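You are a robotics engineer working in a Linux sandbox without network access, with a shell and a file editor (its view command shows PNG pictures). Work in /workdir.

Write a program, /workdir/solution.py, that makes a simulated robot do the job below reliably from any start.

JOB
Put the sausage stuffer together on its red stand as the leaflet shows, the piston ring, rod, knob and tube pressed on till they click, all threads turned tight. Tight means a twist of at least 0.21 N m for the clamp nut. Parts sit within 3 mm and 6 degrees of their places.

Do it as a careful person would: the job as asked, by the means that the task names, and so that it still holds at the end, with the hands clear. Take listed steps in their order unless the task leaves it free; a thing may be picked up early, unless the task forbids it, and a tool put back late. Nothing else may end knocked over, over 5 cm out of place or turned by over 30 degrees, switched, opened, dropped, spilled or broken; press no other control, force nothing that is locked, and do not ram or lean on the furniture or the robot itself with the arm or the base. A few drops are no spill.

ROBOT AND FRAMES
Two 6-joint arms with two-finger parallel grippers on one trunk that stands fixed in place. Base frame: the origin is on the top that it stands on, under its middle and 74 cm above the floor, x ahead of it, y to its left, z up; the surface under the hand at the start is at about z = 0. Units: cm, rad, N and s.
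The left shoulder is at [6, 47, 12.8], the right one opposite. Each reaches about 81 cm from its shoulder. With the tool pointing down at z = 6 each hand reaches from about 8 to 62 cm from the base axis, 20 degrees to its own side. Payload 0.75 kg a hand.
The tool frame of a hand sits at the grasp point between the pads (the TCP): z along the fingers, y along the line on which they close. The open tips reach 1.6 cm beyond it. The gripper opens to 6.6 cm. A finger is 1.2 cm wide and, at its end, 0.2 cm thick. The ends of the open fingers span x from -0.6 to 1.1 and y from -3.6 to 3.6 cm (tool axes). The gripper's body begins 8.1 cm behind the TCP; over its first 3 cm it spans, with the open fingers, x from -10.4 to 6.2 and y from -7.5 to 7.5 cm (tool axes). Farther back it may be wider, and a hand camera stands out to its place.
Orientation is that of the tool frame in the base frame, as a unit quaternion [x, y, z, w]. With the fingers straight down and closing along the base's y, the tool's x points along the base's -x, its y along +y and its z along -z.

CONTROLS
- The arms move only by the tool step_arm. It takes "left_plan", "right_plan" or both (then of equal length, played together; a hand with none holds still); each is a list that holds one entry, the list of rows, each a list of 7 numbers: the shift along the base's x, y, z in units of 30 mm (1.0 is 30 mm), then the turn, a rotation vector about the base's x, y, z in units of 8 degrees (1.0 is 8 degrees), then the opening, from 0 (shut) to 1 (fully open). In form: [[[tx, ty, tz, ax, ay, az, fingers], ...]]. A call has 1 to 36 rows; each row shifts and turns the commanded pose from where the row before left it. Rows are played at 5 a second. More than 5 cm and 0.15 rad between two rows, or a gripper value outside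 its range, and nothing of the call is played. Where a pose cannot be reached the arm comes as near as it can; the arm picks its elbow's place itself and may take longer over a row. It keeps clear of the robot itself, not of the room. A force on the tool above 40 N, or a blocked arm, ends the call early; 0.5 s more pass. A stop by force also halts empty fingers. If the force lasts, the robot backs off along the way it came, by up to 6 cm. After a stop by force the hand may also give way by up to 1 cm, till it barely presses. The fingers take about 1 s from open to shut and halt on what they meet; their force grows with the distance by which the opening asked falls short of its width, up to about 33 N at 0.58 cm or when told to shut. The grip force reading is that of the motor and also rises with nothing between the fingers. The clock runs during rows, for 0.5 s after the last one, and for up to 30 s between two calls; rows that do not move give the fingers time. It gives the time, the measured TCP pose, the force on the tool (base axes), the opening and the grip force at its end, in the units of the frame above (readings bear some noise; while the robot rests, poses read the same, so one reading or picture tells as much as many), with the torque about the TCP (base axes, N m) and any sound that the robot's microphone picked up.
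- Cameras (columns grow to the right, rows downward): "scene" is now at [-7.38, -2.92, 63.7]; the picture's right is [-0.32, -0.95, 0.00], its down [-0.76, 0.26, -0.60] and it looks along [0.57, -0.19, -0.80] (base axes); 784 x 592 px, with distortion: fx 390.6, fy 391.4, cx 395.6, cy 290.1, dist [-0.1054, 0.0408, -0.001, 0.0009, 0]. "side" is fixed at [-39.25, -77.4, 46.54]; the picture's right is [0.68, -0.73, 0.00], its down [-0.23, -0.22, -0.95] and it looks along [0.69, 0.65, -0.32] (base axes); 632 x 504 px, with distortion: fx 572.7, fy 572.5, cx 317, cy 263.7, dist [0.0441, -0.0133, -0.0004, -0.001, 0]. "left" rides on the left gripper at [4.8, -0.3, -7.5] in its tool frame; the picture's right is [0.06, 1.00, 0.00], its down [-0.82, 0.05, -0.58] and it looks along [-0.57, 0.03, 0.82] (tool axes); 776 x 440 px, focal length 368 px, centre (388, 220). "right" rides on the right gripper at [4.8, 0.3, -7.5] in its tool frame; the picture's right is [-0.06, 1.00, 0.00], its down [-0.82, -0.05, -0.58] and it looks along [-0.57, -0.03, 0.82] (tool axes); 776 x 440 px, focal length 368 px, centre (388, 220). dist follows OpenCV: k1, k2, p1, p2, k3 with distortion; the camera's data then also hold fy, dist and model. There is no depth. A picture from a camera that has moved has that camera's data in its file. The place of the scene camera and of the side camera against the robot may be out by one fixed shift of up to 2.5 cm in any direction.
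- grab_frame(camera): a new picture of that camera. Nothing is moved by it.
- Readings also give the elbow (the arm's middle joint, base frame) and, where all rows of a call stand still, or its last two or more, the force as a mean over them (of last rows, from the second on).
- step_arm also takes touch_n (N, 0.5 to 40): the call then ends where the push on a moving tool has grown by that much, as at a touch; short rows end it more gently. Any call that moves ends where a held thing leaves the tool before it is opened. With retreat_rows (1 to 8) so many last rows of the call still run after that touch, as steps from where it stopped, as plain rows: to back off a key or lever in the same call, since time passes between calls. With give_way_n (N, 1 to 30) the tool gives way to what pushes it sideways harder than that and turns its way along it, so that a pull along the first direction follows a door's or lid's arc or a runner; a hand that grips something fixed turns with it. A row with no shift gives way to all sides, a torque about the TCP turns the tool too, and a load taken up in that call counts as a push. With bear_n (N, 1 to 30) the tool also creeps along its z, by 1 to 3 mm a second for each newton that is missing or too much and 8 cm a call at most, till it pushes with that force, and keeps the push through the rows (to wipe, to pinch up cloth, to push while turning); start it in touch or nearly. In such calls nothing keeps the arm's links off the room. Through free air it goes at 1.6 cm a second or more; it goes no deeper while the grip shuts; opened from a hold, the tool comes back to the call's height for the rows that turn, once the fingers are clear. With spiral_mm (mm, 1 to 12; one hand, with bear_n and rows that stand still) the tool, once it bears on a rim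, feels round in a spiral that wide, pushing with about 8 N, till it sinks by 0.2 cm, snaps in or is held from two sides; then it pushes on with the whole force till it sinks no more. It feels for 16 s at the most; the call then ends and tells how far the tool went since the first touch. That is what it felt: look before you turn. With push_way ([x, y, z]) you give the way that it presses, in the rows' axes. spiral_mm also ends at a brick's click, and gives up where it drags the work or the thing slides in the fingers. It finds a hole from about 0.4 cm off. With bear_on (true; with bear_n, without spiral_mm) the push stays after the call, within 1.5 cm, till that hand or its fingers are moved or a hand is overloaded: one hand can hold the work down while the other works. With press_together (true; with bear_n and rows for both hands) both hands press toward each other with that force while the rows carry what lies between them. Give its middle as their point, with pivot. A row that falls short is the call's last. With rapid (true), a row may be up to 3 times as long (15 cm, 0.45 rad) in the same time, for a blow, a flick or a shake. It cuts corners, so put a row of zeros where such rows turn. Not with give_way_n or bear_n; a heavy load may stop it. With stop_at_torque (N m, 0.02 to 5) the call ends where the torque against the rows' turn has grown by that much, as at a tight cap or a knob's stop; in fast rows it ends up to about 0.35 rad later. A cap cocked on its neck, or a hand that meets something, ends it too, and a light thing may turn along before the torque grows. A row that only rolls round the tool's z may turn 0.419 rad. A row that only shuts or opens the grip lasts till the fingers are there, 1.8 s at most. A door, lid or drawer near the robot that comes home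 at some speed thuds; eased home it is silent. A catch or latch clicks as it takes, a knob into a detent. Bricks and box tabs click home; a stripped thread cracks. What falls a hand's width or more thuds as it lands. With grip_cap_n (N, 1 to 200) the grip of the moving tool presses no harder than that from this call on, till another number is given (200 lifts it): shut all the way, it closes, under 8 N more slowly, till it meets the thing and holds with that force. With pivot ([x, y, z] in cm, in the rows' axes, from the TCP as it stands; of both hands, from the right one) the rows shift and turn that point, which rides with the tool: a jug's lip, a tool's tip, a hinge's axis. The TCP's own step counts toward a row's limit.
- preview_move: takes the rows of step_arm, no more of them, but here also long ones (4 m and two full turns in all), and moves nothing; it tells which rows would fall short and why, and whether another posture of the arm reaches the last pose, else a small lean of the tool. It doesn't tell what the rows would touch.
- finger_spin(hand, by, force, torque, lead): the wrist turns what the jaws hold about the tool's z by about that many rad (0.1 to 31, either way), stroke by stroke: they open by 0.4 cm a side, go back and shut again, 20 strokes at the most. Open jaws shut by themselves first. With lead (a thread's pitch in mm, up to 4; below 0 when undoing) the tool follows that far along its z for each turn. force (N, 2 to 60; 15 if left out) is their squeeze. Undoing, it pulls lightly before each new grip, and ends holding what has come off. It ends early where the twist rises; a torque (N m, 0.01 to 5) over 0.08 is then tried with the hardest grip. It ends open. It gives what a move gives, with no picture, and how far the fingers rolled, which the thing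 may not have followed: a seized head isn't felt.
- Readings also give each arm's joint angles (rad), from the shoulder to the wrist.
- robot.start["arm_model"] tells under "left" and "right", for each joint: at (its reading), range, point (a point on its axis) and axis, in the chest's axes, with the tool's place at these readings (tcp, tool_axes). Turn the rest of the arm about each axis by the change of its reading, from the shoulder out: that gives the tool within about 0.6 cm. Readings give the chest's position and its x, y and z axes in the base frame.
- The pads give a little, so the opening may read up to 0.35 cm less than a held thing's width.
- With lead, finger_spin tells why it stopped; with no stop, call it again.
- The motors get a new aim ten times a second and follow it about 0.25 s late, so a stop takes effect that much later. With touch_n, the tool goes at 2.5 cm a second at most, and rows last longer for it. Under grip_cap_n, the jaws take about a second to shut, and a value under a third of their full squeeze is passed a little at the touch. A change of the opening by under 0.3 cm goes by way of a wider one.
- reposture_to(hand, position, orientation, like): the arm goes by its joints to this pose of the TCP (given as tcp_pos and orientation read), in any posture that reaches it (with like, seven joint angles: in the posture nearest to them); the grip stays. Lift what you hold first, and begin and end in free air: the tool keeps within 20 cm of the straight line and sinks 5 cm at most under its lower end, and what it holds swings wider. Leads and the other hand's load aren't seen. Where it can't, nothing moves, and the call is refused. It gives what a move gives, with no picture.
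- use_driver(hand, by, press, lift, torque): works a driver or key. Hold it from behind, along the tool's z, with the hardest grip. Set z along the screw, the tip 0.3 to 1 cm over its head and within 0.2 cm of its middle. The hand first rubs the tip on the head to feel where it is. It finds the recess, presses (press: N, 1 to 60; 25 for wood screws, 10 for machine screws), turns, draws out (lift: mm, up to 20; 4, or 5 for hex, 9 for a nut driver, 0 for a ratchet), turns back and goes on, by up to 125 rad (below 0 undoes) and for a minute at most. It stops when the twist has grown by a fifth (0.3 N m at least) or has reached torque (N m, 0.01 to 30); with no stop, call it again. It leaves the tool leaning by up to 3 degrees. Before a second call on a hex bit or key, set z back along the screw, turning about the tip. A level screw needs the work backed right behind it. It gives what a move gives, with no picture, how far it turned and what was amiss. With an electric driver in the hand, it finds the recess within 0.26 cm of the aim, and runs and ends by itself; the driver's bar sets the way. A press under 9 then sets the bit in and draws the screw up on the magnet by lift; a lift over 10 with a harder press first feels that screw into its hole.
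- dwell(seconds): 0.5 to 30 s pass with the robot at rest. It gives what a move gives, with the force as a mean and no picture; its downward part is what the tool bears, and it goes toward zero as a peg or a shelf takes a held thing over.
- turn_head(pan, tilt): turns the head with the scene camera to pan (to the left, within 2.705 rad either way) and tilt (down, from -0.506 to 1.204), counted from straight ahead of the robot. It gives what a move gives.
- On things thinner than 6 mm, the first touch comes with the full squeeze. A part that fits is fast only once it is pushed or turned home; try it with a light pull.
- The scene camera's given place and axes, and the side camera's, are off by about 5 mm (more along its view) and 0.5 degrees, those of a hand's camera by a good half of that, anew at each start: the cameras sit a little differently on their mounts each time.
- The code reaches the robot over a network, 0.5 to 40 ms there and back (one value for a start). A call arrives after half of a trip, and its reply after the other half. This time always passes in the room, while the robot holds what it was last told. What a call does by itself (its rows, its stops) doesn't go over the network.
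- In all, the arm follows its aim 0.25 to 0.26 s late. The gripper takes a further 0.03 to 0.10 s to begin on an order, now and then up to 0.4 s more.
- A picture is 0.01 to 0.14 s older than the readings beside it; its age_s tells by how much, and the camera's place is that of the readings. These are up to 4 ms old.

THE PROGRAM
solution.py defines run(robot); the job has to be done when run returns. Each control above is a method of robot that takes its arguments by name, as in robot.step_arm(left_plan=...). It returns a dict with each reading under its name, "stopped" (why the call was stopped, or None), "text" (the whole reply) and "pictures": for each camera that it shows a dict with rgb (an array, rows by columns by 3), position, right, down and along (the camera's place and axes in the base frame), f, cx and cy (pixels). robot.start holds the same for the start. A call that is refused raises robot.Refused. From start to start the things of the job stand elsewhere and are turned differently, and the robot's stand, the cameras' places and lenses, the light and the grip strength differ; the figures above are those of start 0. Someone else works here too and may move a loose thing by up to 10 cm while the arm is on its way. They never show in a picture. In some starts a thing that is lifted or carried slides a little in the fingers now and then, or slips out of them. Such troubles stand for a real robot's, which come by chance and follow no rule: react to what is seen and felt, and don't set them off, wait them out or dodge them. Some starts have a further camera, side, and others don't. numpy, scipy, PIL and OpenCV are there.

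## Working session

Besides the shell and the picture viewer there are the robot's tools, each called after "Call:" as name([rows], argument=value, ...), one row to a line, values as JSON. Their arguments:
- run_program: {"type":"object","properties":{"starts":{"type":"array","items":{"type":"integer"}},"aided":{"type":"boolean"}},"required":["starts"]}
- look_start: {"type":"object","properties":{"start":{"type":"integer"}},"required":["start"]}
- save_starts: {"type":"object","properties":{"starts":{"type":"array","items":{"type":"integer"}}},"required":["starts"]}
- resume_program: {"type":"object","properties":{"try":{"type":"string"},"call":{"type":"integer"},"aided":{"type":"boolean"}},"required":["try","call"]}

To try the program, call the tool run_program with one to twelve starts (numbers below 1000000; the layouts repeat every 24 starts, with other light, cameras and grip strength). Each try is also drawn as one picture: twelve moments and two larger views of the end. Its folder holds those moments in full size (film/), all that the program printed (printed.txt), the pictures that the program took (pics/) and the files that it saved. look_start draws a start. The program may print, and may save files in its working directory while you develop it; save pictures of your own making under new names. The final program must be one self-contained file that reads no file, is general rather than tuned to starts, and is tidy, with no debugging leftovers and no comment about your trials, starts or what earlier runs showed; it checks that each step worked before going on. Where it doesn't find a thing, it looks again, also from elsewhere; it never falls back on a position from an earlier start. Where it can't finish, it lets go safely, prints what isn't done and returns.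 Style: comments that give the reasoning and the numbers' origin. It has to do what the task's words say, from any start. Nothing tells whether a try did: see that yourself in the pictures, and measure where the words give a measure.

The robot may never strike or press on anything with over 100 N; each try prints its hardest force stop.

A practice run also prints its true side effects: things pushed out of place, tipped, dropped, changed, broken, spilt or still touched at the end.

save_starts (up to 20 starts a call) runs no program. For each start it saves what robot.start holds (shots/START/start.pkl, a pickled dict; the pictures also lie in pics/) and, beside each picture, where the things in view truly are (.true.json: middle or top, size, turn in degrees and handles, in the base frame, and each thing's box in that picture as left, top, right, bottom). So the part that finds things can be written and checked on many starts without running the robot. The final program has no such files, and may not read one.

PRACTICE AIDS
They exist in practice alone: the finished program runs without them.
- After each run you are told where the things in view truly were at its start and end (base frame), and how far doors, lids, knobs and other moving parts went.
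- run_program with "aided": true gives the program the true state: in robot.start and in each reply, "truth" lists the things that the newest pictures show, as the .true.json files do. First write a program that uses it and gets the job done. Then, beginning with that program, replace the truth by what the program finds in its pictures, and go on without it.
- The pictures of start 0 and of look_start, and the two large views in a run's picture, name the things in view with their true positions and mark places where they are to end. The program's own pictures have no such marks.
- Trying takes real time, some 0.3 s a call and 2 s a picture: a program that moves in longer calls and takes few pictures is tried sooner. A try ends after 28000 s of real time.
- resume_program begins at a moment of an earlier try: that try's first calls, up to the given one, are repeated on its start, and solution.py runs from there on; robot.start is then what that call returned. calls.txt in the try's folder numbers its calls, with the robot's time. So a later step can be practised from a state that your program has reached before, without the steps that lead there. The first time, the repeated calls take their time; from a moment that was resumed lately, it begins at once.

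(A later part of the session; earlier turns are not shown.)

Call:
run_program(starts=[204,205,206,207,208,209,210,211,212,213,214,215])

```text
start 204: the program ran to its end; ended at 622 s after 422 calls; force stops 0; side effects: none; picture: runs/039_start204/film.png
truly, at the start (base frame, cm): base seal middle [22.2, -45.1, 2.0], turned 82.0 degrees; stuffer barrel middle [30.6, -5.9, 6.3], turned -138.0 degrees; piston middle [21.0, -15.3, 1.7], turned 167.0 degrees; yoke bar middle [15.3, -28.2, 0.6], turned -130.0 degrees; guide bush middle [37.5, 4.7, 1.0], turned 18.0 degrees; piston ring middle [31.4, -46.3, 2.1], turned 82.0 degrees; push rod middle [38.9, -47.4, 8.3], turned 82.0 degrees; clamp nut middle [29.7, -35.9, 0.8], turned -87.0 degrees; clamp nut middle [27.1, -13.7, 0.8], turned 0.0 degrees; palm knob middle [19.5, -1.7, 1.7], turned -166.0 degrees; stuffing tube middle [42.0, -33.2, 1.2], turned -82.0 degrees; parts rest middle [29.9, -46.1, 1.9], turned -8.0 degrees; walnut base middle [32.4, 41.7, 5.7], turned -90.0 degrees; candle middle [29.9, 67.0, 4.4], turned 90.0 degrees; candle middle [36.9, 67.0, 4.4], turned 90.0 degrees; candle cup middle [45.4, 34.2, 1.6], turned 90.0 degrees
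truly, at the end (base frame, cm): base seal middle [35.9, -20.8, 4.9], turned 132.0 degrees; stuffer barrel middle [35.9, -20.8, 11.3], turned -122.0 degrees; piston middle [35.8, -20.8, 6.8], turned 147.0 degrees; yoke bar middle [35.8, -20.7, 18.2], turned -90.0 degrees; guide bush middle [35.8, -20.8, 18.7], turned -2.0 degrees; piston ring middle [35.8, -20.8, 6.4], turned 107.0 degrees; push rod middle [35.8, -20.8, 14.4], turned 128.0 degrees; clamp nut middle [35.9, -26.2, 19.6], turned -22.0 degrees; clamp nut middle [35.9, -15.4, 19.6], turned -169.0 degrees; palm knob middle [35.8, -20.8, 22.4], turned 160.0 degrees; stuffing tube middle [25.6, -20.8, 3.0], turned -90.0 degrees; parts rest middle [29.9, -46.1, 1.9], turned -8.0 degrees; walnut base middle [32.4, 41.7, 5.7], turned -90.0 degrees; candle middle [29.9, 67.0, 4.4], turned 90.0 degrees; candle middle [36.9, 67.0, 4.4], turned 90.0 degrees; candle cup middle [45.4, 34.2, 1.6], turned 90.0 degrees
mount bush: the bush has been moved
The stuffer is together.

start 205: the program ran to its end; ended at 798 s after 550 calls; force stops 0; side effects: none; picture: runs/039_start205/film.png
truly, at the start (base frame, cm): base seal middle [30.0, -41.3, 2.0], turned 75.0 degrees; stuffer barrel middle [35.5, -1.2, 6.3], turned 171.0 degrees; piston middle [21.4, 3.9, 1.7], turned -23.0 degrees; yoke bar middle [26.9, -29.6, 0.6], turned 178.0 degrees; guide bush middle [47.0, -10.7, 1.0], turned 115.0 degrees; piston ring middle [39.0, -43.7, 2.1], turned 75.0 degrees; push rod middle [46.3, -45.6, 8.3], turned 75.0 degrees; clamp nut middle [15.9, -19.7, 0.8], turned -180.0 degrees; clamp nut middle [24.3, -7.8, 0.8], turned 22.0 degrees; palm knob middle [26.2, -21.8, 1.7], turned 12.0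 degrees; stuffing tube middle [41.0, -27.8, 1.2], turned -41.0 degrees; walnut base middle [32.4, 46.7, 5.7], turned -90.0 degrees; parts rest middle [37.6, -43.3, 1.9], turned -15.0 degrees; candle cup middle [45.4, 39.2, 1.6], turned 90.0 degrees; candle middle [29.9, 72.0, 4.4], turned 90.0 degrees; candle middle [36.9, 72.0, 4.4], turned 90.0 degrees
truly, at the end (base frame, cm): base seal middle [36.0, -15.8, 4.9], turned 108.0 degrees; stuffer barrel middle [35.9, -15.8, 11.3], turned -128.0 degrees; piston middle [36.0, -15.7, 6.8], turned -47.0 degrees; yoke bar middle [35.9, -15.7, 18.2], turned -90.0 degrees; guide bush middle [35.9, -15.7, 18.7], turned 46.0 degrees; piston ring middle [36.0, -15.7, 6.4], turned -84.0 degrees; push rod middle [36.0, -15.7, 14.4], turned 128.0 degrees; clamp nut middle [35.9, -21.2, 19.6], turned 160.0 degrees; clamp nut middle [35.9, -10.4, 19.6], turned -60.0 degrees; palm knob middle [36.0, -15.7, 22.4], turned -106.0 degrees; stuffing tube middle [25.6, -15.8, 3.0], turned -90.0 degrees; walnut base middle [32.4, 46.7, 5.7], turned -90.0 degrees; parts rest middle [37.6, -43.3, 1.9], turned -15.0 degrees; candle cup middle [45.4, 39.2, 1.6], turned 90.0 degrees; candle middle [29.9, 72.0, 4.4], turned 90.0 degrees; candle middle [36.9, 72.0, 4.4], turned 90.0 degrees
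mount ring: the ring doesn't go in
The stuffer is together.

start 206: the program ran to its end; ended at 643 s after 443 calls; force stops 0; side effects: none; picture: runs/039_start206/film.png
truly, at the start (base frame, cm): base seal middle [23.8, -47.8, 2.0], turned 95.0 degrees; stuffer barrel middle [40.1, 0.9, 6.3], turned 73.0 degrees; piston middle [24.6, 1.3, 1.7], turned 35.0 degrees; yoke bar middle [40.9, -12.6, 0.6], turned 64.0 degrees; guide bush middle [7.4, -11.6, 1.0], turned 111.0 degrees; piston ring middle [33.1, -47.0, 2.1], turned 95.0 degrees; push rod middle [40.5, -46.3, 8.3], turned 95.0 degrees; clamp nut middle [28.0, -7.2, 0.8], turned 89.0 degrees; clamp nut middle [22.1, -22.3, 0.8], turned 71.0 degrees; palm knob middle [10.4, -18.0, 1.7], turned -157.0 degrees; stuffing tube middle [39.0, -28.1, 1.2], turned -51.0 degrees; leaflet middle [57.3, 41.7, 13.3], turned -90.0 degrees; walnut base middle [27.4, 41.7, 5.7], turned -90.0 degrees; candle cup middle [40.4, 34.2, 1.6], turned 90.0 degrees; parts rest middle [31.6, -47.1, 1.9], turned 5.0 degrees; candle middle [38.9, 67.0, 4.4], turned 90.0 degrees
truly, at the end (base frame, cm): base seal middle [31.0, -20.8, 4.9], turned 149.0 degrees; stuffer barrel middle [30.9, -20.8, 11.3], turned 75.0 degrees; piston middle [30.9, -20.7, 6.8], turned 28.0 degrees; yoke bar middle [30.8, -20.7, 18.2], turned 90.0 degrees; guide bush middle [30.9, -20.7, 18.7], turned 65.0 degrees; piston ring middle [30.9, -20.7, 6.4], turned 178.0 degrees; push rod middle [30.9, -20.7, 14.4], turned 146.0 degrees; clamp nut middle [30.9, -26.2, 19.6], turned 96.0 degrees; clamp nut middle [30.9, -15.4, 19.6], turned -176.0 degrees; palm knob middle [30.9, -20.7, 22.4], turned 174.0 degrees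; stuffing tube middle [20.6, -20.8, 3.0], turned -90.0 degrees; leaflet middle [57.3, 41.7, 13.3], turned -90.0 degrees; walnut base middle [27.4, 41.7, 5.7], turned -90.0 degrees; candle cup middle [40.4, 34.2, 1.6], turned 90.0 degrees; parts rest middle [31.6, -47.1, 1.9], turned 5.0 degrees; candle middle [38.9, 67.0, 4.4], turned 90.0 degrees
tighten nut 2: there is nothing between the fingers
mount tube: the tube needs another grip
The stuffer is together.

start 207: the program ran to its end; ended at 775 s after 539 calls; force stops 0; side effects: none; picture: runs/039_start207/film.png
truly, at the start (base frame, cm): base seal middle [22.0, -44.2, 2.0], turned 99.0 degrees; stuffer barrel middle [23.1, -1.8, 6.3], turned -16.0 degrees; piston middle [33.7, -2.1, 1.7], turned -12.0 degrees; yoke bar middle [23.6, -31.3, 0.6], turned 1.0 degrees; guide bush middle [19.9, -10.0, 1.0], turned -91.0 degrees; piston ring middle [31.2, -42.7, 2.1], turned 99.0 degrees; push rod middle [38.6, -41.6, 8.3], turned 99.0 degrees; clamp nut middle [40.5, -10.4, 0.8], turned -82.0 degrees; clamp nut middle [42.0, -22.7, 0.8], turned -171.0 degrees; palm knob middle [14.0, -23.2, 1.7], turned 97.0 degrees; stuffing tube middle [37.5, -33.4, 1.2], turned -89.0 degrees; leaflet middle [57.3, 46.7, 13.3], turned -90.0 degrees; candle cup middle [40.4, 39.2, 1.6], turned 90.0 degrees; parts rest middle [29.8, -43.0, 1.9], turned 9.0 degrees; walnut base middle [27.4, 46.7, 5.7], turned -90.0 degrees; candle middle [38.9, 72.0, 4.4], turned 90.0 degrees
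truly, at the end (base frame, cm): base seal middle [30.9, -15.7, 4.9], turned 134.0 degrees; stuffer barrel middle [30.9, -15.8, 11.4], turned -27.0 degrees; piston middle [30.8, -15.8, 6.8], turned -3.0 degrees; yoke bar middle [30.9, -15.8, 18.2], turned 90.0 degrees; guide bush middle [30.8, -15.8, 18.7], turned -89.0 degrees; piston ring middle [30.8, -15.7, 6.5], turned 105.0 degrees; push rod middle [30.8, -15.8, 14.4], turned 139.0 degrees; clamp nut middle [30.9, -21.2, 19.6], turned -37.0 degrees; clamp nut middle [30.9, -10.4, 19.6], turned 139.0 degrees; palm knob middle [30.8, -15.8, 22.4], turned 75.0 degrees; stuffing tube middle [20.6, -15.8, 3.0], turned -90.0 degrees; leaflet middle [57.3, 46.7, 13.3], turned -90.0 degrees; candle cup middle [40.4, 39.2, 1.6], turned 90.0 degrees; parts rest middle [29.8, -43.0, 1.9], turned 9.0 degrees; walnut base middle [27.4, 46.7, 5.7], turned -90.0 degrees; candle middle [38.9, 72.0, 4.4], turned 90.0 degrees
The stuffer is together.

start 208: the program ran to its end; ended at 666 s after 455 calls; force stops 0; side effects: none; picture: runs/039_start208/film.png
truly, at the start (base frame, cm): base seal middle [26.4, -43.7, 2.0], turned 84.0 degrees; stuffer barrel middle [46.6, -19.2, 6.3], turned -84.0 degrees; piston middle [16.9, -3.0, 1.7], turned -92.0 degrees; yoke bar middle [21.1, -28.9, 0.6], turned -102.0 degrees; guide bush middle [46.0, 4.7, 1.0], turned 133.0 degrees; piston ring middle [35.7, -44.6, 2.1], turned 84.0 degrees; push rod middle [43.2, -45.3, 8.3], turned 84.0 degrees; clamp nut middle [31.5, -33.4, 0.8], turned 84.0 degrees; clamp nut middle [23.7, -15.5, 0.8], turned -80.0 degrees; palm knob middle [41.4, -2.2, 1.7], turned -27.0 degrees; stuffing tube middle [44.6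, -33.3, 1.2], turned -69.0 degrees; walnut base middle [32.4, 41.7, 5.7], turned -90.0 degrees; candle middle [29.9, 67.0, 4.4], turned 90.0 degrees; candle middle [36.9, 67.0, 4.4], turned 90.0 degrees; parts rest middle [34.2, -44.5, 1.9], turned -6.0 degrees; candle cup middle [45.4, 34.2, 1.6], turned 90.0 degrees
truly, at the end (base frame, cm): base seal middle [36.0, -20.7, 4.9], turned 125.0 degrees; stuffer barrel middle [35.9, -20.8, 11.3], turned -62.0 degrees; piston middle [35.9, -20.7, 6.8], turned -113.0 degrees; yoke bar middle [35.9, -20.7, 18.2], turned -90.0 degrees; guide bush middle [35.9, -20.7, 18.7], turned 146.0 degrees; piston ring middle [35.9, -20.7, 6.4], turned 111.0 degrees; push rod middle [35.9, -20.7, 14.4], turned 138.0 degrees; clamp nut middle [35.9, -26.2, 19.6], turned 141.0 degrees; clamp nut middle [35.9, -15.4, 19.6], turned 177.0 degrees; palm knob middle [35.9, -20.7, 22.4], turned -29.0 degrees; stuffing tube middle [25.6, -20.8, 3.0], turned -90.0 degrees; walnut base middle [32.4, 41.7, 5.7], turned -90.0 degrees; candle middle [29.9, 67.0, 4.4], turned 90.0 degrees; candle middle [36.9, 67.0, 4.4], turned 90.0 degrees; parts rest middle [34.2, -44.5, 1.9], turned -6.0 degrees; candle cup middle [45.4, 34.2, 1.6], turned 90.0 degrees
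mount piston: the piston has been moved
The stuffer is together.

start 209: the program ran to its end; ended at 682 s after 470 calls; force stops 0; side effects: none; picture: runs/039_start209/film.png
truly, at the start (base frame, cm): base seal middle [23.4, -40.6, 2.0], turned 74.0 degrees; stuffer barrel middle [20.6, 3.2, 6.3], turned 48.0 degrees; piston middle [9.4, -14.9, 1.7], turned 39.0 degrees; yoke bar middle [10.3, -25.6, 0.6], turned -155.0 degrees; guide bush middle [41.5, 0.6, 1.0], turned 75.0 degrees; piston ring middle [32.3, -43.2, 2.1], turned 74.0 degrees; push rod middle [39.5, -45.3, 8.3], turned 74.0 degrees; clamp nut middle [29.9, -4.5, 0.8], turned 65.0 degrees; clamp nut middle [43.7, -11.9, 0.8], turned 100.0 degrees; palm knob middle [19.9, -14.5, 1.7], turned 64.0 degrees; stuffing tube middle [40.3, -25.6, 1.2], turned -35.0 degrees; walnut base middle [27.4, 46.7, 5.7], turned -90.0 degrees; candle cup middle [40.4, 39.2, 1.6], turned 90.0 degrees; parts rest middle [30.9, -42.8, 1.9], turned -16.0 degrees; leaflet middle [57.3, 46.7, 13.3], turned -90.0 degrees; candle middle [31.9, 72.0, 4.4], turned 90.0 degrees
truly, at the end (base frame, cm): base seal middle [30.9, -15.8, 4.9], turned 111.0 degrees; stuffer barrel middle [30.9, -15.7, 11.3], turned 88.0 degrees; piston middle [30.9, -15.7, 6.8], turned 4.0 degrees; yoke bar middle [30.8, -15.7, 18.2], turned -90.0 degrees; guide bush middle [30.9, -15.7, 18.7], turned -112.0 degrees; piston ring middle [30.9, -15.7, 6.4], turned 101.0 degrees; push rod middle [30.9, -15.7, 14.4], turned 128.0 degrees; clamp nut middle [30.9, -21.2, 19.6], turned -2.0 degrees; clamp nut middle [30.9, -10.4, 19.6], turned 33.0 degrees; palm knob middle [30.9, -15.7, 22.4], turned -22.0 degrees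; stuffing tube middle [20.6, -15.8, 3.0], turned -90.0 degrees; walnut base middle [27.4, 46.7, 5.7], turned -90.0 degrees; candle cup middle [40.4, 39.2, 1.6], turned 90.0 degrees; parts rest middle [30.9, -42.8, 1.9], turned -17.0 degrees; leaflet middle [57.3, 46.7, 13.3], turned -90.0 degrees; candle middle [31.9, 72.0, 4.4], turned 90.0 degrees
The stuffer is together.

start 210: the program ran to its end; ended at 860 s after 592 calls; force stops 0; side effects: none; picture: runs/039_start210/film.png
truly, at the start (base frame, cm): base seal middle [23.7, -45.2, 2.0], turned 103.0 degrees; stuffer barrel middle [40.0, -19.9, 6.3], turned -6.0 degrees; piston middle [17.8, 8.5, 1.7], turned 36.0 degrees; yoke bar middle [14.2, -29.2, 0.6], turned -137.0 degrees; guide bush middle [31.1, -2.6, 1.0], turned -169.0 degrees; piston ring middle [32.7, -43.0, 2.1], turned 103.0 degrees; push rod middle [40.0, -41.2, 8.3], turned 103.0 degrees; clamp nut middle [13.2, -13.4, 0.8], turned 11.0 degrees; clamp nut middle [20.9, 1.1, 0.8], turned -6.0 degrees; palm knob middle [33.6, 9.4, 1.7], turned -134.0 degrees; stuffing tube middle [34.1, -32.7, 1.2], turned -90.0 degrees; leaflet middle [57.3, 46.7, 13.3], turned -90.0 degrees; candle cup middle [40.4, 39.2, 1.6], turned 90.0 degrees; parts rest middle [31.3, -43.3, 1.9], turned 13.0 degrees; walnut base middle [27.4, 46.7, 5.7], turned -90.0 degrees; candle middle [38.9, 72.0, 4.4], turned 90.0 degrees
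truly, at the end (base frame, cm): base seal middle [30.9, -15.8, 4.9], turned 159.0 degrees; stuffer barrel middle [30.9, -15.7, 11.3], turned -120.0 degrees; piston middle [30.9, -15.6, 6.8], turned 14.0 degrees; yoke bar middle [30.9, -15.7, 18.2], turned -90.0 degrees; guide bush middle [30.9, -15.7, 18.7], turned -169.0 degrees; piston ring middle [30.9, -15.6, 6.4], turned -175.0 degrees; push rod middle [30.9, -15.6, 14.4], turned 153.0 degrees; clamp nut middle [30.9, -10.4, 19.6], turned -94.0 degrees; clamp nut middle [30.9, -21.2, 19.6], turned 8.0 degrees; palm knob middle [30.9, -15.6, 22.4], turned -146.0 degrees; stuffing tube middle [20.6, -15.8, 3.0], turned -90.0 degrees; leaflet middle [57.3, 46.7, 13.3], turned -90.0 degrees; candle cup middle [40.4, 39.2, 1.6], turned 90.0 degrees; parts rest middle [31.5, -43.3, 1.9], turned 13.0 degrees; walnut base middle [27.4, 46.7, 5.7], turned -90.0 degrees; candle middle [38.9, 72.0, 4.4], turned 90.0 degrees
mount barrel: the barrel doesn't go in
The stuffer is together.

start 211: the program ran to its end; ended at 811 s after 561 calls; force stops 0; side effects: none; picture: runs/039_start211/film.png
truly, at the start (base frame, cm): base seal middle [24.6, -41.7, 2.0], turned 99.0 degrees; stuffer barrel middle [27.0, 1.0, 6.3], turned -2.0 degrees; piston middle [11.8, -2.1, 1.7], turned 72.0 degrees; yoke bar middle [9.6, -25.2, 0.6], turned -10.0 degrees; guide bush middle [17.5, -12.0, 1.0], turned -3.0 degrees; piston ring middle [33.8, -40.3, 2.1], turned 99.0 degrees; push rod middle [41.2, -39.1, 8.3], turned 99.0 degrees; clamp nut middle [26.6, -6.2, 0.8], turned 157.0 degrees; clamp nut middle [15.0, 8.6, 0.8], turned 73.0 degrees; palm knob middle [36.3, -4.7, 1.7], turned -112.0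 degrees; stuffing tube middle [35.1, -29.0, 1.2], turned -95.0 degrees; walnut base middle [27.4, 46.7, 5.7], turned -90.0 degrees; parts rest middle [32.3, -40.5, 1.9], turned 9.0 degrees; candle cup middle [40.4, 39.2, 1.6], turned 90.0 degrees; leaflet middle [57.3, 46.7, 13.3], turned -90.0 degrees; candle middle [31.9, 72.0, 4.4], turned 90.0 degrees
truly, at the end (base frame, cm): base seal middle [30.9, -15.7, 4.9], turned 142.0 degrees; stuffer barrel middle [30.9, -15.8, 11.3], turned 12.0 degrees; piston middle [30.9, -15.7, 6.8], turned 38.0 degrees; yoke bar middle [30.8, -15.7, 18.2], turned -90.0 degrees; guide bush middle [30.8, -15.7, 18.7], turned -124.0 degrees; piston ring middle [30.9, -15.7, 6.4], turned 107.0 degrees; push rod middle [30.9, -15.7, 14.4], turned 139.0 degrees; clamp nut middle [30.9, -10.4, 19.6], turned 90.0 degrees; clamp nut middle [30.9, -21.2, 19.6], turned 99.0 degrees; palm knob middle [30.9, -15.7, 22.4], turned -152.0 degrees; stuffing tube middle [20.6, -15.8, 3.0], turned -90.0 degrees; walnut base middle [27.4, 46.7, 5.7], turned -90.0 degrees; parts rest middle [32.3, -40.5, 1.9], turned 9.0 degrees; candle cup middle [40.4, 39.2, 1.6], turned 90.0 degrees; leaflet middle [57.3, 46.7, 13.3], turned -90.0 degrees; candle middle [31.9, 72.0, 4.4], turned 90.0 degrees
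mount bush: there is nothing between the fingers
The stuffer is together.

start 212: the program ran to its end; ended at 651 s after 458 calls; force stops 0; side effects: none; picture: runs/039_start212/film.png
truly, at the start (base frame, cm): base seal middle [24.9, -39.1, 2.0], turned 81.0 degrees; stuffer barrel middle [39.9, 6.5, 6.3], turned 97.0 degrees; piston middle [11.6, 8.0, 1.7], turned 76.0 degrees; yoke bar middle [14.9, -10.7, 0.6], turned 93.0 degrees; guide bush middle [27.2, 3.2, 1.0], turned 2.0 degrees; piston ring middle [34.1, -40.5, 2.1], turned 81.0 degrees; push rod middle [41.5, -41.7, 8.3], turned 81.0 degrees; clamp nut middle [34.8, -3.4, 0.8], turned 155.0 degrees; clamp nut middle [37.3, -31.8, 0.8], turned -92.0 degrees; palm knob middle [42.5, -8.5, 1.7], turned -113.0 degrees; stuffing tube middle [27.6, -26.3, 1.2], turned -100.0 degrees; walnut base middle [27.4, 46.7, 5.7], turned -90.0 degrees; candle cup middle [40.4, 39.2, 1.6], turned 90.0 degrees; parts rest middle [32.6, -40.3, 1.9], turned -9.0 degrees; leaflet middle [57.3, 46.7, 13.3], turned -90.0 degrees; candle middle [31.9, 72.0, 4.4], turned 90.0 degrees
truly, at the end (base frame, cm): base seal middle [30.9, -15.8, 4.9], turned 105.0 degrees; stuffer barrel middle [30.9, -15.8, 11.3], turned 102.0 degrees; piston middle [30.9, -15.7, 6.8], turned 44.0 degrees; yoke bar middle [30.9, -15.8, 18.2], turned 90.0 degrees; guide bush middle [30.9, -15.7, 18.7], turned -18.0 degrees; piston ring middle [30.9, -15.7, 6.4], turned 106.0 degrees; push rod middle [30.9, -15.7, 14.4], turned 121.0 degrees; clamp nut middle [30.9, -10.4, 19.6], turned 88.0 degrees; clamp nut middle [30.9, -21.2, 19.6], turned -13.0 degrees; palm knob middle [30.9, -15.7, 22.4], turned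 -104.0 degrees; stuffing tube middle [20.6, -15.8, 3.0], turned -90.0 degrees; walnut base middle [27.4, 46.7, 5.7], turned -90.0 degrees; candle cup middle [40.4, 39.2, 1.6], turned 90.0 degrees; parts rest middle [32.6, -40.3, 1.9], turned -9.0 degrees; leaflet middle [57.3, 46.7, 13.3], turned -90.0 degrees; candle middle [31.9, 72.0, 4.4], turned 90.0 degrees
The stuffer is together.

start 213: the program ran to its end; ended at 726 s after 485 calls; force stops 0; side effects: none; picture: runs/039_start213/film.png
truly, at the start (base frame, cm): base seal middle [21.5, -38.9, 2.0], turned 89.0 degrees; stuffer barrel middle [14.5, 3.9, 6.3], turned -65.0 degrees; piston middle [30.2, 6.1, 1.7], turned 18.0 degrees; yoke bar middle [14.0, -9.1, 0.6], turned 155.0 degrees; guide bush middle [41.5, -17.5, 1.0], turned 105.0 degrees; piston ring middle [30.8, -39.0, 2.1], turned 89.0 degrees; push rod middle [38.3, -39.1, 8.3], turned 89.0 degrees; clamp nut middle [31.6, -3.4, 0.8], turned 147.0 degrees; clamp nut middle [10.4, -18.4, 0.8], turned -173.0 degrees; palm knob middle [22.0, -21.8, 1.7], turned 48.0 degrees; stuffing tube middle [38.0, -25.8, 1.2], turned -53.0 degrees; walnut base middle [27.4, 46.7, 5.7], turned -90.0 degrees; parts rest middle [29.3, -39.0, 1.9], turned -1.0 degrees; candle cup middle [40.4, 39.2, 1.6], turned 90.0 degrees; leaflet middle [57.3, 46.7, 13.3], turned -90.0 degrees; candle middle [31.9, 72.0, 4.4], turned 90.0 degrees
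truly, at the end (base frame, cm): base seal middle [30.9, -15.8, 4.9], turned 113.0 degrees; stuffer barrel middle [30.9, -15.8, 11.3], turned -89.0 degrees; piston middle [30.9, -15.7, 6.8], turned -2.0 degrees; yoke bar middle [30.8, -15.8, 18.2], turned 90.0 degrees; guide bush middle [30.9, -15.7, 18.7], turned -157.0 degrees; piston ring middle [30.9, -15.7, 6.4], turned 98.0 degrees; push rod middle [30.9, -15.7, 14.4], turned 132.0 degrees; clamp nut middle [30.9, -10.4, 19.6], turned 32.0 degrees; clamp nut middle [30.9, -21.2, 19.6], turned -178.0 degrees; palm knob middle [30.9, -15.7, 22.4], turned -123.0 degrees; stuffing tube middle [20.6, -15.8, 3.0], turned -90.0 degrees; walnut base middle [27.4, 46.7, 5.7], turned -90.0 degrees; parts rest middle [29.3, -38.9, 1.9], turned 0.0 degrees; candle cup middle [40.4, 39.2, 1.6], turned 90.0 degrees; leaflet middle [57.3, 46.7, 13.3], turned -90.0 degrees; candle middle [31.9, 72.0, 4.4], turned 90.0 degrees
mount nut 2: the nut 2 has been moved
The stuffer is together.

start 214: the program ran to its end; ended at 2113 s after 641 calls; force stops 0; side effects: none; picture: runs/039_start214/film.png
truly, at the start (base frame, cm): base seal middle [23.5, -40.6, 2.0], turned 93.0 degrees; stuffer barrel middle [21.1, -8.2, 6.3], turned -101.0 degrees; piston middle [20.3, -18.8, 1.7], turned -36.0 degrees; yoke bar middle [19.4, -29.5, 0.6], turned 5.0 degrees; guide bush middle [36.6, -3.2, 1.0], turned -156.0 degrees; piston ring middle [32.8, -40.1, 2.1], turned 93.0 degrees; push rod middle [40.2, -39.6, 8.3], turned 93.0 degrees; clamp nut middle [32.9, 10.4, 0.8], turned 32.0 degrees; clamp nut middle [43.5, -4.0, 0.8], turned 125.0 degrees; palm knob middle [22.9, 2.7, 1.7], turned 50.0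 degrees; stuffing tube middle [34.5, -26.0, 1.2], turned -70.0 degrees; leaflet middle [57.3, 46.7, 13.3], turned -90.0 degrees; candle cup middle [40.4, 39.2, 1.6], turned 90.0 degrees; parts rest middle [31.3, -40.1, 1.9], turned 3.0 degrees; walnut base middle [27.4, 46.7, 5.7], turned -90.0 degrees; candle middle [38.9, 72.0, 4.4], turned 90.0 degrees
truly, at the end (base frame, cm): base seal middle [30.8, -15.8, 4.9], turned 132.0 degrees; stuffer barrel middle [19.7, -21.6, 3.5], turned -62.0 degrees; piston middle [29.4, -16.7, 7.6], turned -64.0 degrees; yoke bar middle [30.9, -15.8, 11.0], turned -90.0 degrees; guide bush middle [36.6, -3.2, 1.0], turned -156.0 degrees; piston ring middle [29.8, -16.5, 7.7], turned 131.0 degrees; push rod middle [23.3, -20.7, 5.3], turned 124.0 degrees; clamp nut middle [32.9, 10.4, 0.8], turned 32.0 degrees; clamp nut middle [43.5, -4.0, 0.8], turned 125.0 degrees; palm knob middle [22.9, 2.7, 1.7], turned 50.0 degrees; stuffing tube middle [34.5, -26.0, 1.2], turned -70.0 degrees; leaflet middle [57.3, 46.7, 13.3], turned -90.0 degrees; candle cup middle [40.4, 39.2, 1.6], turned 90.0 degrees; parts rest middle [31.3, -40.1, 1.9], turned 3.0 degrees; walnut base middle [27.4, 46.7, 5.7], turned -90.0 degrees; candle middle [38.9, 72.0, 4.4], turned 90.0 degrees
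mount yoke: the yoke isn't in its place
mount yoke: the yoke isn't in its place
mount yoke: the yoke is nowhere to be seen
mount yoke: the yoke is nowhere to be seen
mount yoke: the yoke is nowhere to be seen
mount yoke: the yoke is nowhere to be seen
mount yoke: the yoke is nowhere to be seen
mount yoke: the yoke is nowhere to be seen
mount yoke: the yoke is nowhere to be seen
mount yoke: the yoke is nowhere to be seen
Not done: mount yoke, mount bush, mount nut 1, run_down nut 1, mount nut 2, run_down nut 2, tighten nut 2, tighten nut 1, tighten nut 2, mount knob, mount tube

start 215: the program ran to its end; ended at 642 s after 427 calls; force stops 0; side effects: none; picture: runs/039_start215/film.png
truly, at the start (base frame, cm): base seal middle [25.6, -40.0, 2.0], turned 85.0 degrees; stuffer barrel middle [17.0, -1.5, 6.3], turned 149.0 degrees; piston middle [27.5, -5.1, 1.7], turned -69.0 degrees; yoke bar middle [19.6, -19.5, 0.6], turned -8.0 degrees; guide bush middle [43.7, -18.5, 1.0], turned -109.0 degrees; piston ring middle [34.9, -40.7, 2.1], turned 85.0 degrees; push rod middle [42.4, -41.4, 8.3], turned 85.0 degrees; clamp nut middle [23.4, -29.1, 0.8], turned 93.0 degrees; clamp nut middle [34.8, 6.2, 0.8], turned 156.0 degrees; palm knob middle [42.1, 1.7, 1.7], turned -170.0 degrees; stuffing tube middle [43.0, -28.1, 1.2], turned -31.0 degrees; walnut base middle [32.4, 46.7, 5.7], turned -90.0 degrees; candle cup middle [45.4, 39.2, 1.6], turned 90.0 degrees; parts rest middle [33.4, -40.6, 1.9], turned -5.0 degrees; candle middle [29.9, 72.0, 4.4], turned 90.0 degrees; candle middle [36.9, 72.0, 4.4], turned 90.0 degrees
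truly, at the end (base frame, cm): base seal middle [35.9, -15.7, 4.9], turned 127.0 degrees; stuffer barrel middle [35.9, -15.8, 11.4], turned 140.0 degrees; piston middle [35.9, -15.8, 6.8], turned 164.0 degrees; yoke bar middle [35.8, -15.8, 18.2], turned 90.0 degrees; guide bush middle [35.9, -15.7, 18.7], turned -78.0 degrees; piston ring middle [35.9, -15.8, 6.4], turned 111.0 degrees; push rod middle [35.9, -15.8, 14.4], turned 135.0 degrees; clamp nut middle [35.9, -10.4, 19.6], turned 17.0 degrees; clamp nut middle [35.9, -21.2, 19.6], turned -170.0 degrees; palm knob middle [35.9, -15.8, 22.4], turned -142.0 degrees; stuffing tube middle [25.6, -15.8, 3.0], turned -90.0 degrees; walnut base middle [32.4, 46.7, 5.7], turned -90.0 degrees; candle cup middle [45.4, 39.2, 1.6], turned 90.0 degrees; parts rest middle [33.3, -40.6, 1.9], turned -5.0 degrees; candle middle [29.9, 72.0, 4.4], turned 90.0 degrees; candle middle [36.9, 72.0, 4.4], turned 90.0 degrees
mount piston: there is nothing between the fingers
The stuffer is together.
```

```bash
cd /workdir; ls runs/039_start214 runs/039_start214/film; cat runs/039_start214/printed.txt | head -40; wc -l runs/039_start214/calls.txt; ls runs/039_start214/pics | wc -l; cmp solution.py runs/039_start215/solution.py && echo same
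```

```text
runs/039_start214:
calls.txt
film
film.png
pics
printed.txt
solution.py

runs/039_start214/film:
00_0s.png
01_58s.png
02_102s.png
03_171s.png
04_272s.png
05_448s.png
06_654s.png
07_942s.png
08_1175s.png
09_1471s.png
10_1733s.png
11_2113s.png
mount yoke: the yoke isn't in its place
mount yoke: the yoke isn't in its place
mount yoke: the yoke is nowhere to be seen
mount yoke: the yoke is nowhere to be seen
mount yoke: the yoke is nowhere to be seen
mount yoke: the yoke is nowhere to be seen
mount yoke: the yoke is nowhere to be seen
mount yoke: the yoke is nowhere to be seen
mount yoke: the yoke is nowhere to be seen
mount yoke: the yoke is nowhere to be seen
Not done: mount yoke, mount bush, mount nut 1, run_down nut 1, mount nut 2, run_down nut 2, tighten nut 2, tighten nut 1, tighten nut 2, mount knob, mount tube
641 runs/039_start214/calls.txt
556
same
```

View /workdir/runs/039_start214/film.png

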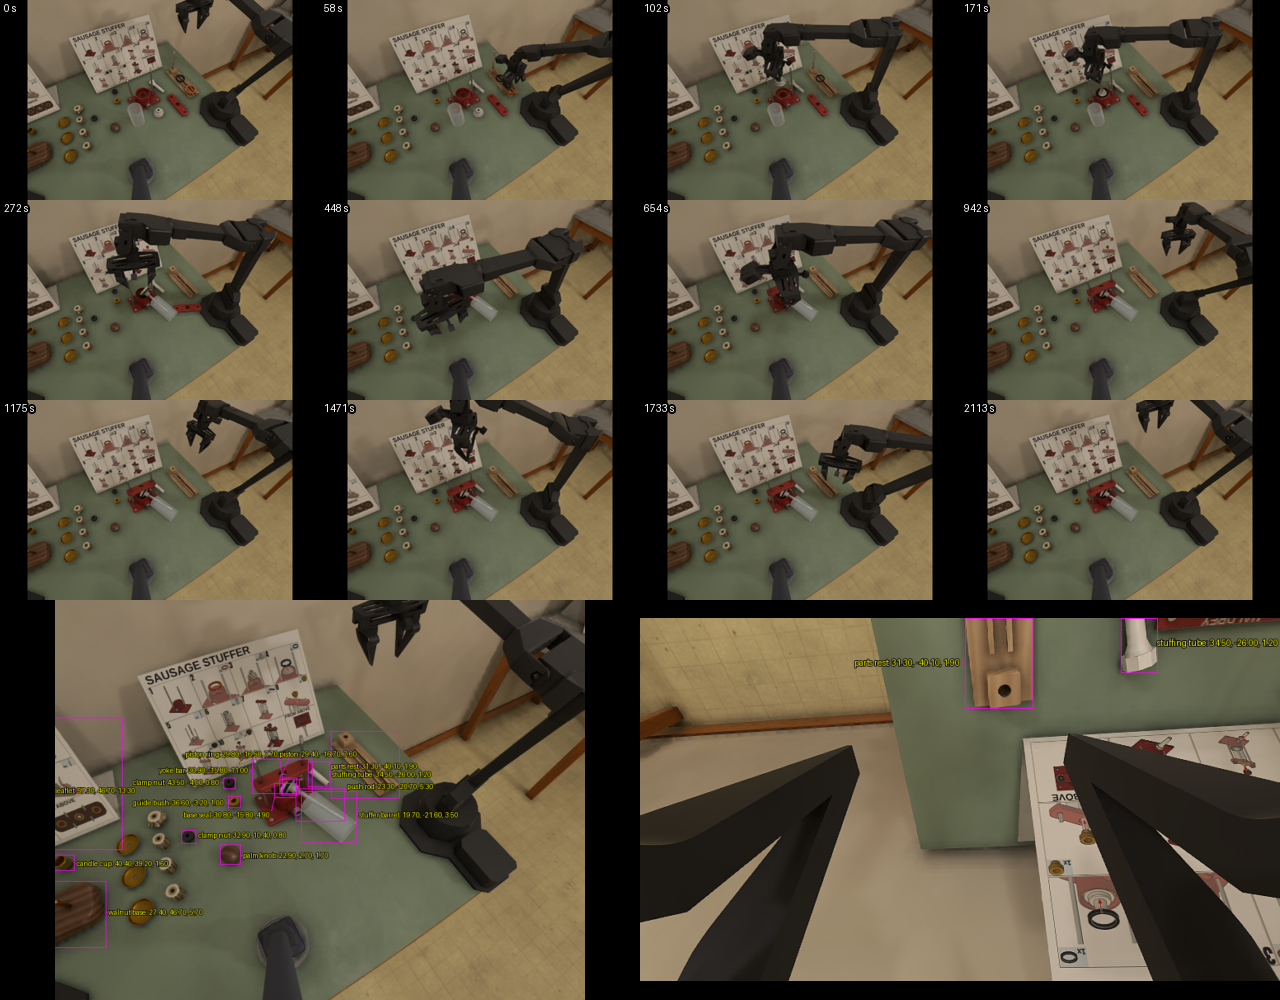

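```bash
cd /workdir; awk 'NR>=60 && NR<=190' runs/039_start214/calls.txt | cut -c1-170; ls runs/039_start214/pics | sed -n 40,140p | tr '\n' ' '
```

```text
60 102.1 s step_arm
61 102.8 s step_arm
62 104.7 s step_arm
63 104.7 s grab_frame
64 106.2 s step_arm
65 107.6 s step_arm
66 108.9 s step_arm
67 110.2 s step_arm
68 111.3 s step_arm
69 112.2 s step_arm
70 113.7 s step_arm
71 113.7 s grab_frame
72 118.8 s step_arm
73 118.8 s grab_frame
74 119.9 s step_arm
75 120.8 s step_arm
76 122.2 s step_arm
77 123.3 s step_arm
78 123.3 s grab_frame
79 131.5 s step_arm
80 132.2 s step_arm
81 133.5 s step_arm
82 134.8 s step_arm
83 136.8 s step_arm
84 136.8 s grab_frame
85 138.4 s step_arm
86 139.7 s step_arm
87 141.0 s step_arm
88 142.3 s step_arm
89 143.6 s step_arm
90 144.5 s step_arm
91 146.0 s step_arm
92 146.1 s grab_frame
93 150.6 s step_arm
94 150.6 s grab_frame
95 151.6 s step_arm
96 154.4 s step_arm
97 155.3 s step_arm
98 157.0 s step_arm
99 157.0 s grab_frame
100 161.8 s step_arm
101 162.5 s step_arm
102 163.6 s step_arm
103 163.6 s grab_frame
104 165.4 s step_arm
105 166.8 s step_arm
106 168.1 s step_arm
107 169.2 s step_arm
108 170.1 s step_arm
109 171.5 s step_arm
110 173.0 s step_arm
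111 173.0 s grab_frame
112 173.2 s grab_frame
113 177.0 s step_arm
114 177.0 s grab_frame
115 178.1 s step_arm
116 180.0 s step_arm
117 181.5 s step_arm
118 182.6 s step_arm
119 182.6 s grab_frame
120 189.7 s step_arm
121 189.7 s grab_frame
122 191.9 s step_arm
123 193.6 s step_arm
124 193.6 s grab_frame
125 195.1 s step_arm
126 196.4 s step_arm
127 197.7 s step_arm
128 199.0 s step_arm
129 200.3 s step_arm
130 201.6 s step_arm
131 202.9 s step_arm
132 204.2 s step_arm
133 205.5 s step_arm
134 206.7 s step_arm
135 207.6 s step_arm
136 210.3 s step_arm
137 210.3 s grab_frame
138 215.3 s step_arm
139 215.3 s grab_frame
140 216.4 s step_arm
141 217.6 s step_arm
142 218.9 s step_arm
143 220.1 s step_arm
144 220.1 s grab_frame
145 226.6 s step_arm
146 226.6 s grab_frame
147 228.0 s step_arm
148 229.3 s step_arm
149 230.6 s step_arm
150 231.9 s step_arm
151 233.1 s step_arm
152 233.1 s grab_frame
153 234.2 s step_arm
154 235.3 s step_arm
155 235.3 s grab_frame
156 236.4 s step_arm
157 237.7 s step_arm
158 238.6 s step_arm
159 239.8 s step_arm
160 240.7 s step_arm
161 242.6 s step_arm
162 242.6 s grab_frame
163 250.5 s step_arm
164 250.5 s grab_frame
165 254.1 s step_arm
166 254.1 s grab_frame
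167 259.4 s step_arm
168 259.4 s grab_frame
169 263.0 s step_arm
170 263.0 s grab_frame
171 266.4 s step_arm
172 266.4 s grab_frame
173 271.5 s step_arm
174 271.5 s grab_frame
175 276.1 s step_arm
176 276.1 s grab_frame
177 277.2 s step_arm
178 278.3 s step_arm
179 279.7 s step_arm
180 280.8 s step_arm
181 280.8 s grab_frame
182 286.3 s step_arm
183 286.4 s grab_frame
184 287.6 s step_arm
185 288.9 s step_arm
186 290.2 s step_arm
187 291.5 s step_arm
188 292.8 s step_arm
189 294.2 s step_arm
190 295.3 s step_arm
038_right.png 043_right.json 043_right.png 048_right.json 048_right.png 061_right.json 061_right.png 064_right.json 064_right.png 071_right.json 071_right.png 076_right.json 076_right.png 086_right.json 086_right.png 088_right.json 088_right.png 094_right.json 094_right.png 101_right.json 101_right.png 110_right.json 110_right.png 113_right.json 113_right.png 118_right.json 118_right.png 123_right.json 123_right.png 132_right.json 132_right.png 133_right.json 133_right.png 135_right.json 135_right.png 141_right.json 141_right.png 143_right.json 143_right.png 147_right.json 147_right.png 161_right.json 161_right.png 164_right.json 164_right.png 169_right.json 169_right.png 171_right.json 171_right.png 178_right.json 178_right.png 181_right.json 181_right.png 189_right.json 189_right.png 191_right.json 191_right.png 194_right.json 194_right.png 196_right.json 196_right.png 198_right.json 198_right.png 200_right.json 200_right.png 203_right.json 203_right.png 205_right.json 205_right.png 210_right.json 210_right.png 213_right.json 213_right.png 221_right.json 221_right.png 225_right.json 225_right.png 233_right.json 233_right.png 235_right.json 235_right.png 237_right.json 237_right.png 240_right.json 240_right.png 242_right.json 242_right.png 244_right.json 244_right.png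 246_right.json 246_right.png 249_right.json 249_right.png 251_right.json 251_right.png 253_right.json 253_right.png 256_right.json 256_right.png 258_right.json 258_right.png 
```

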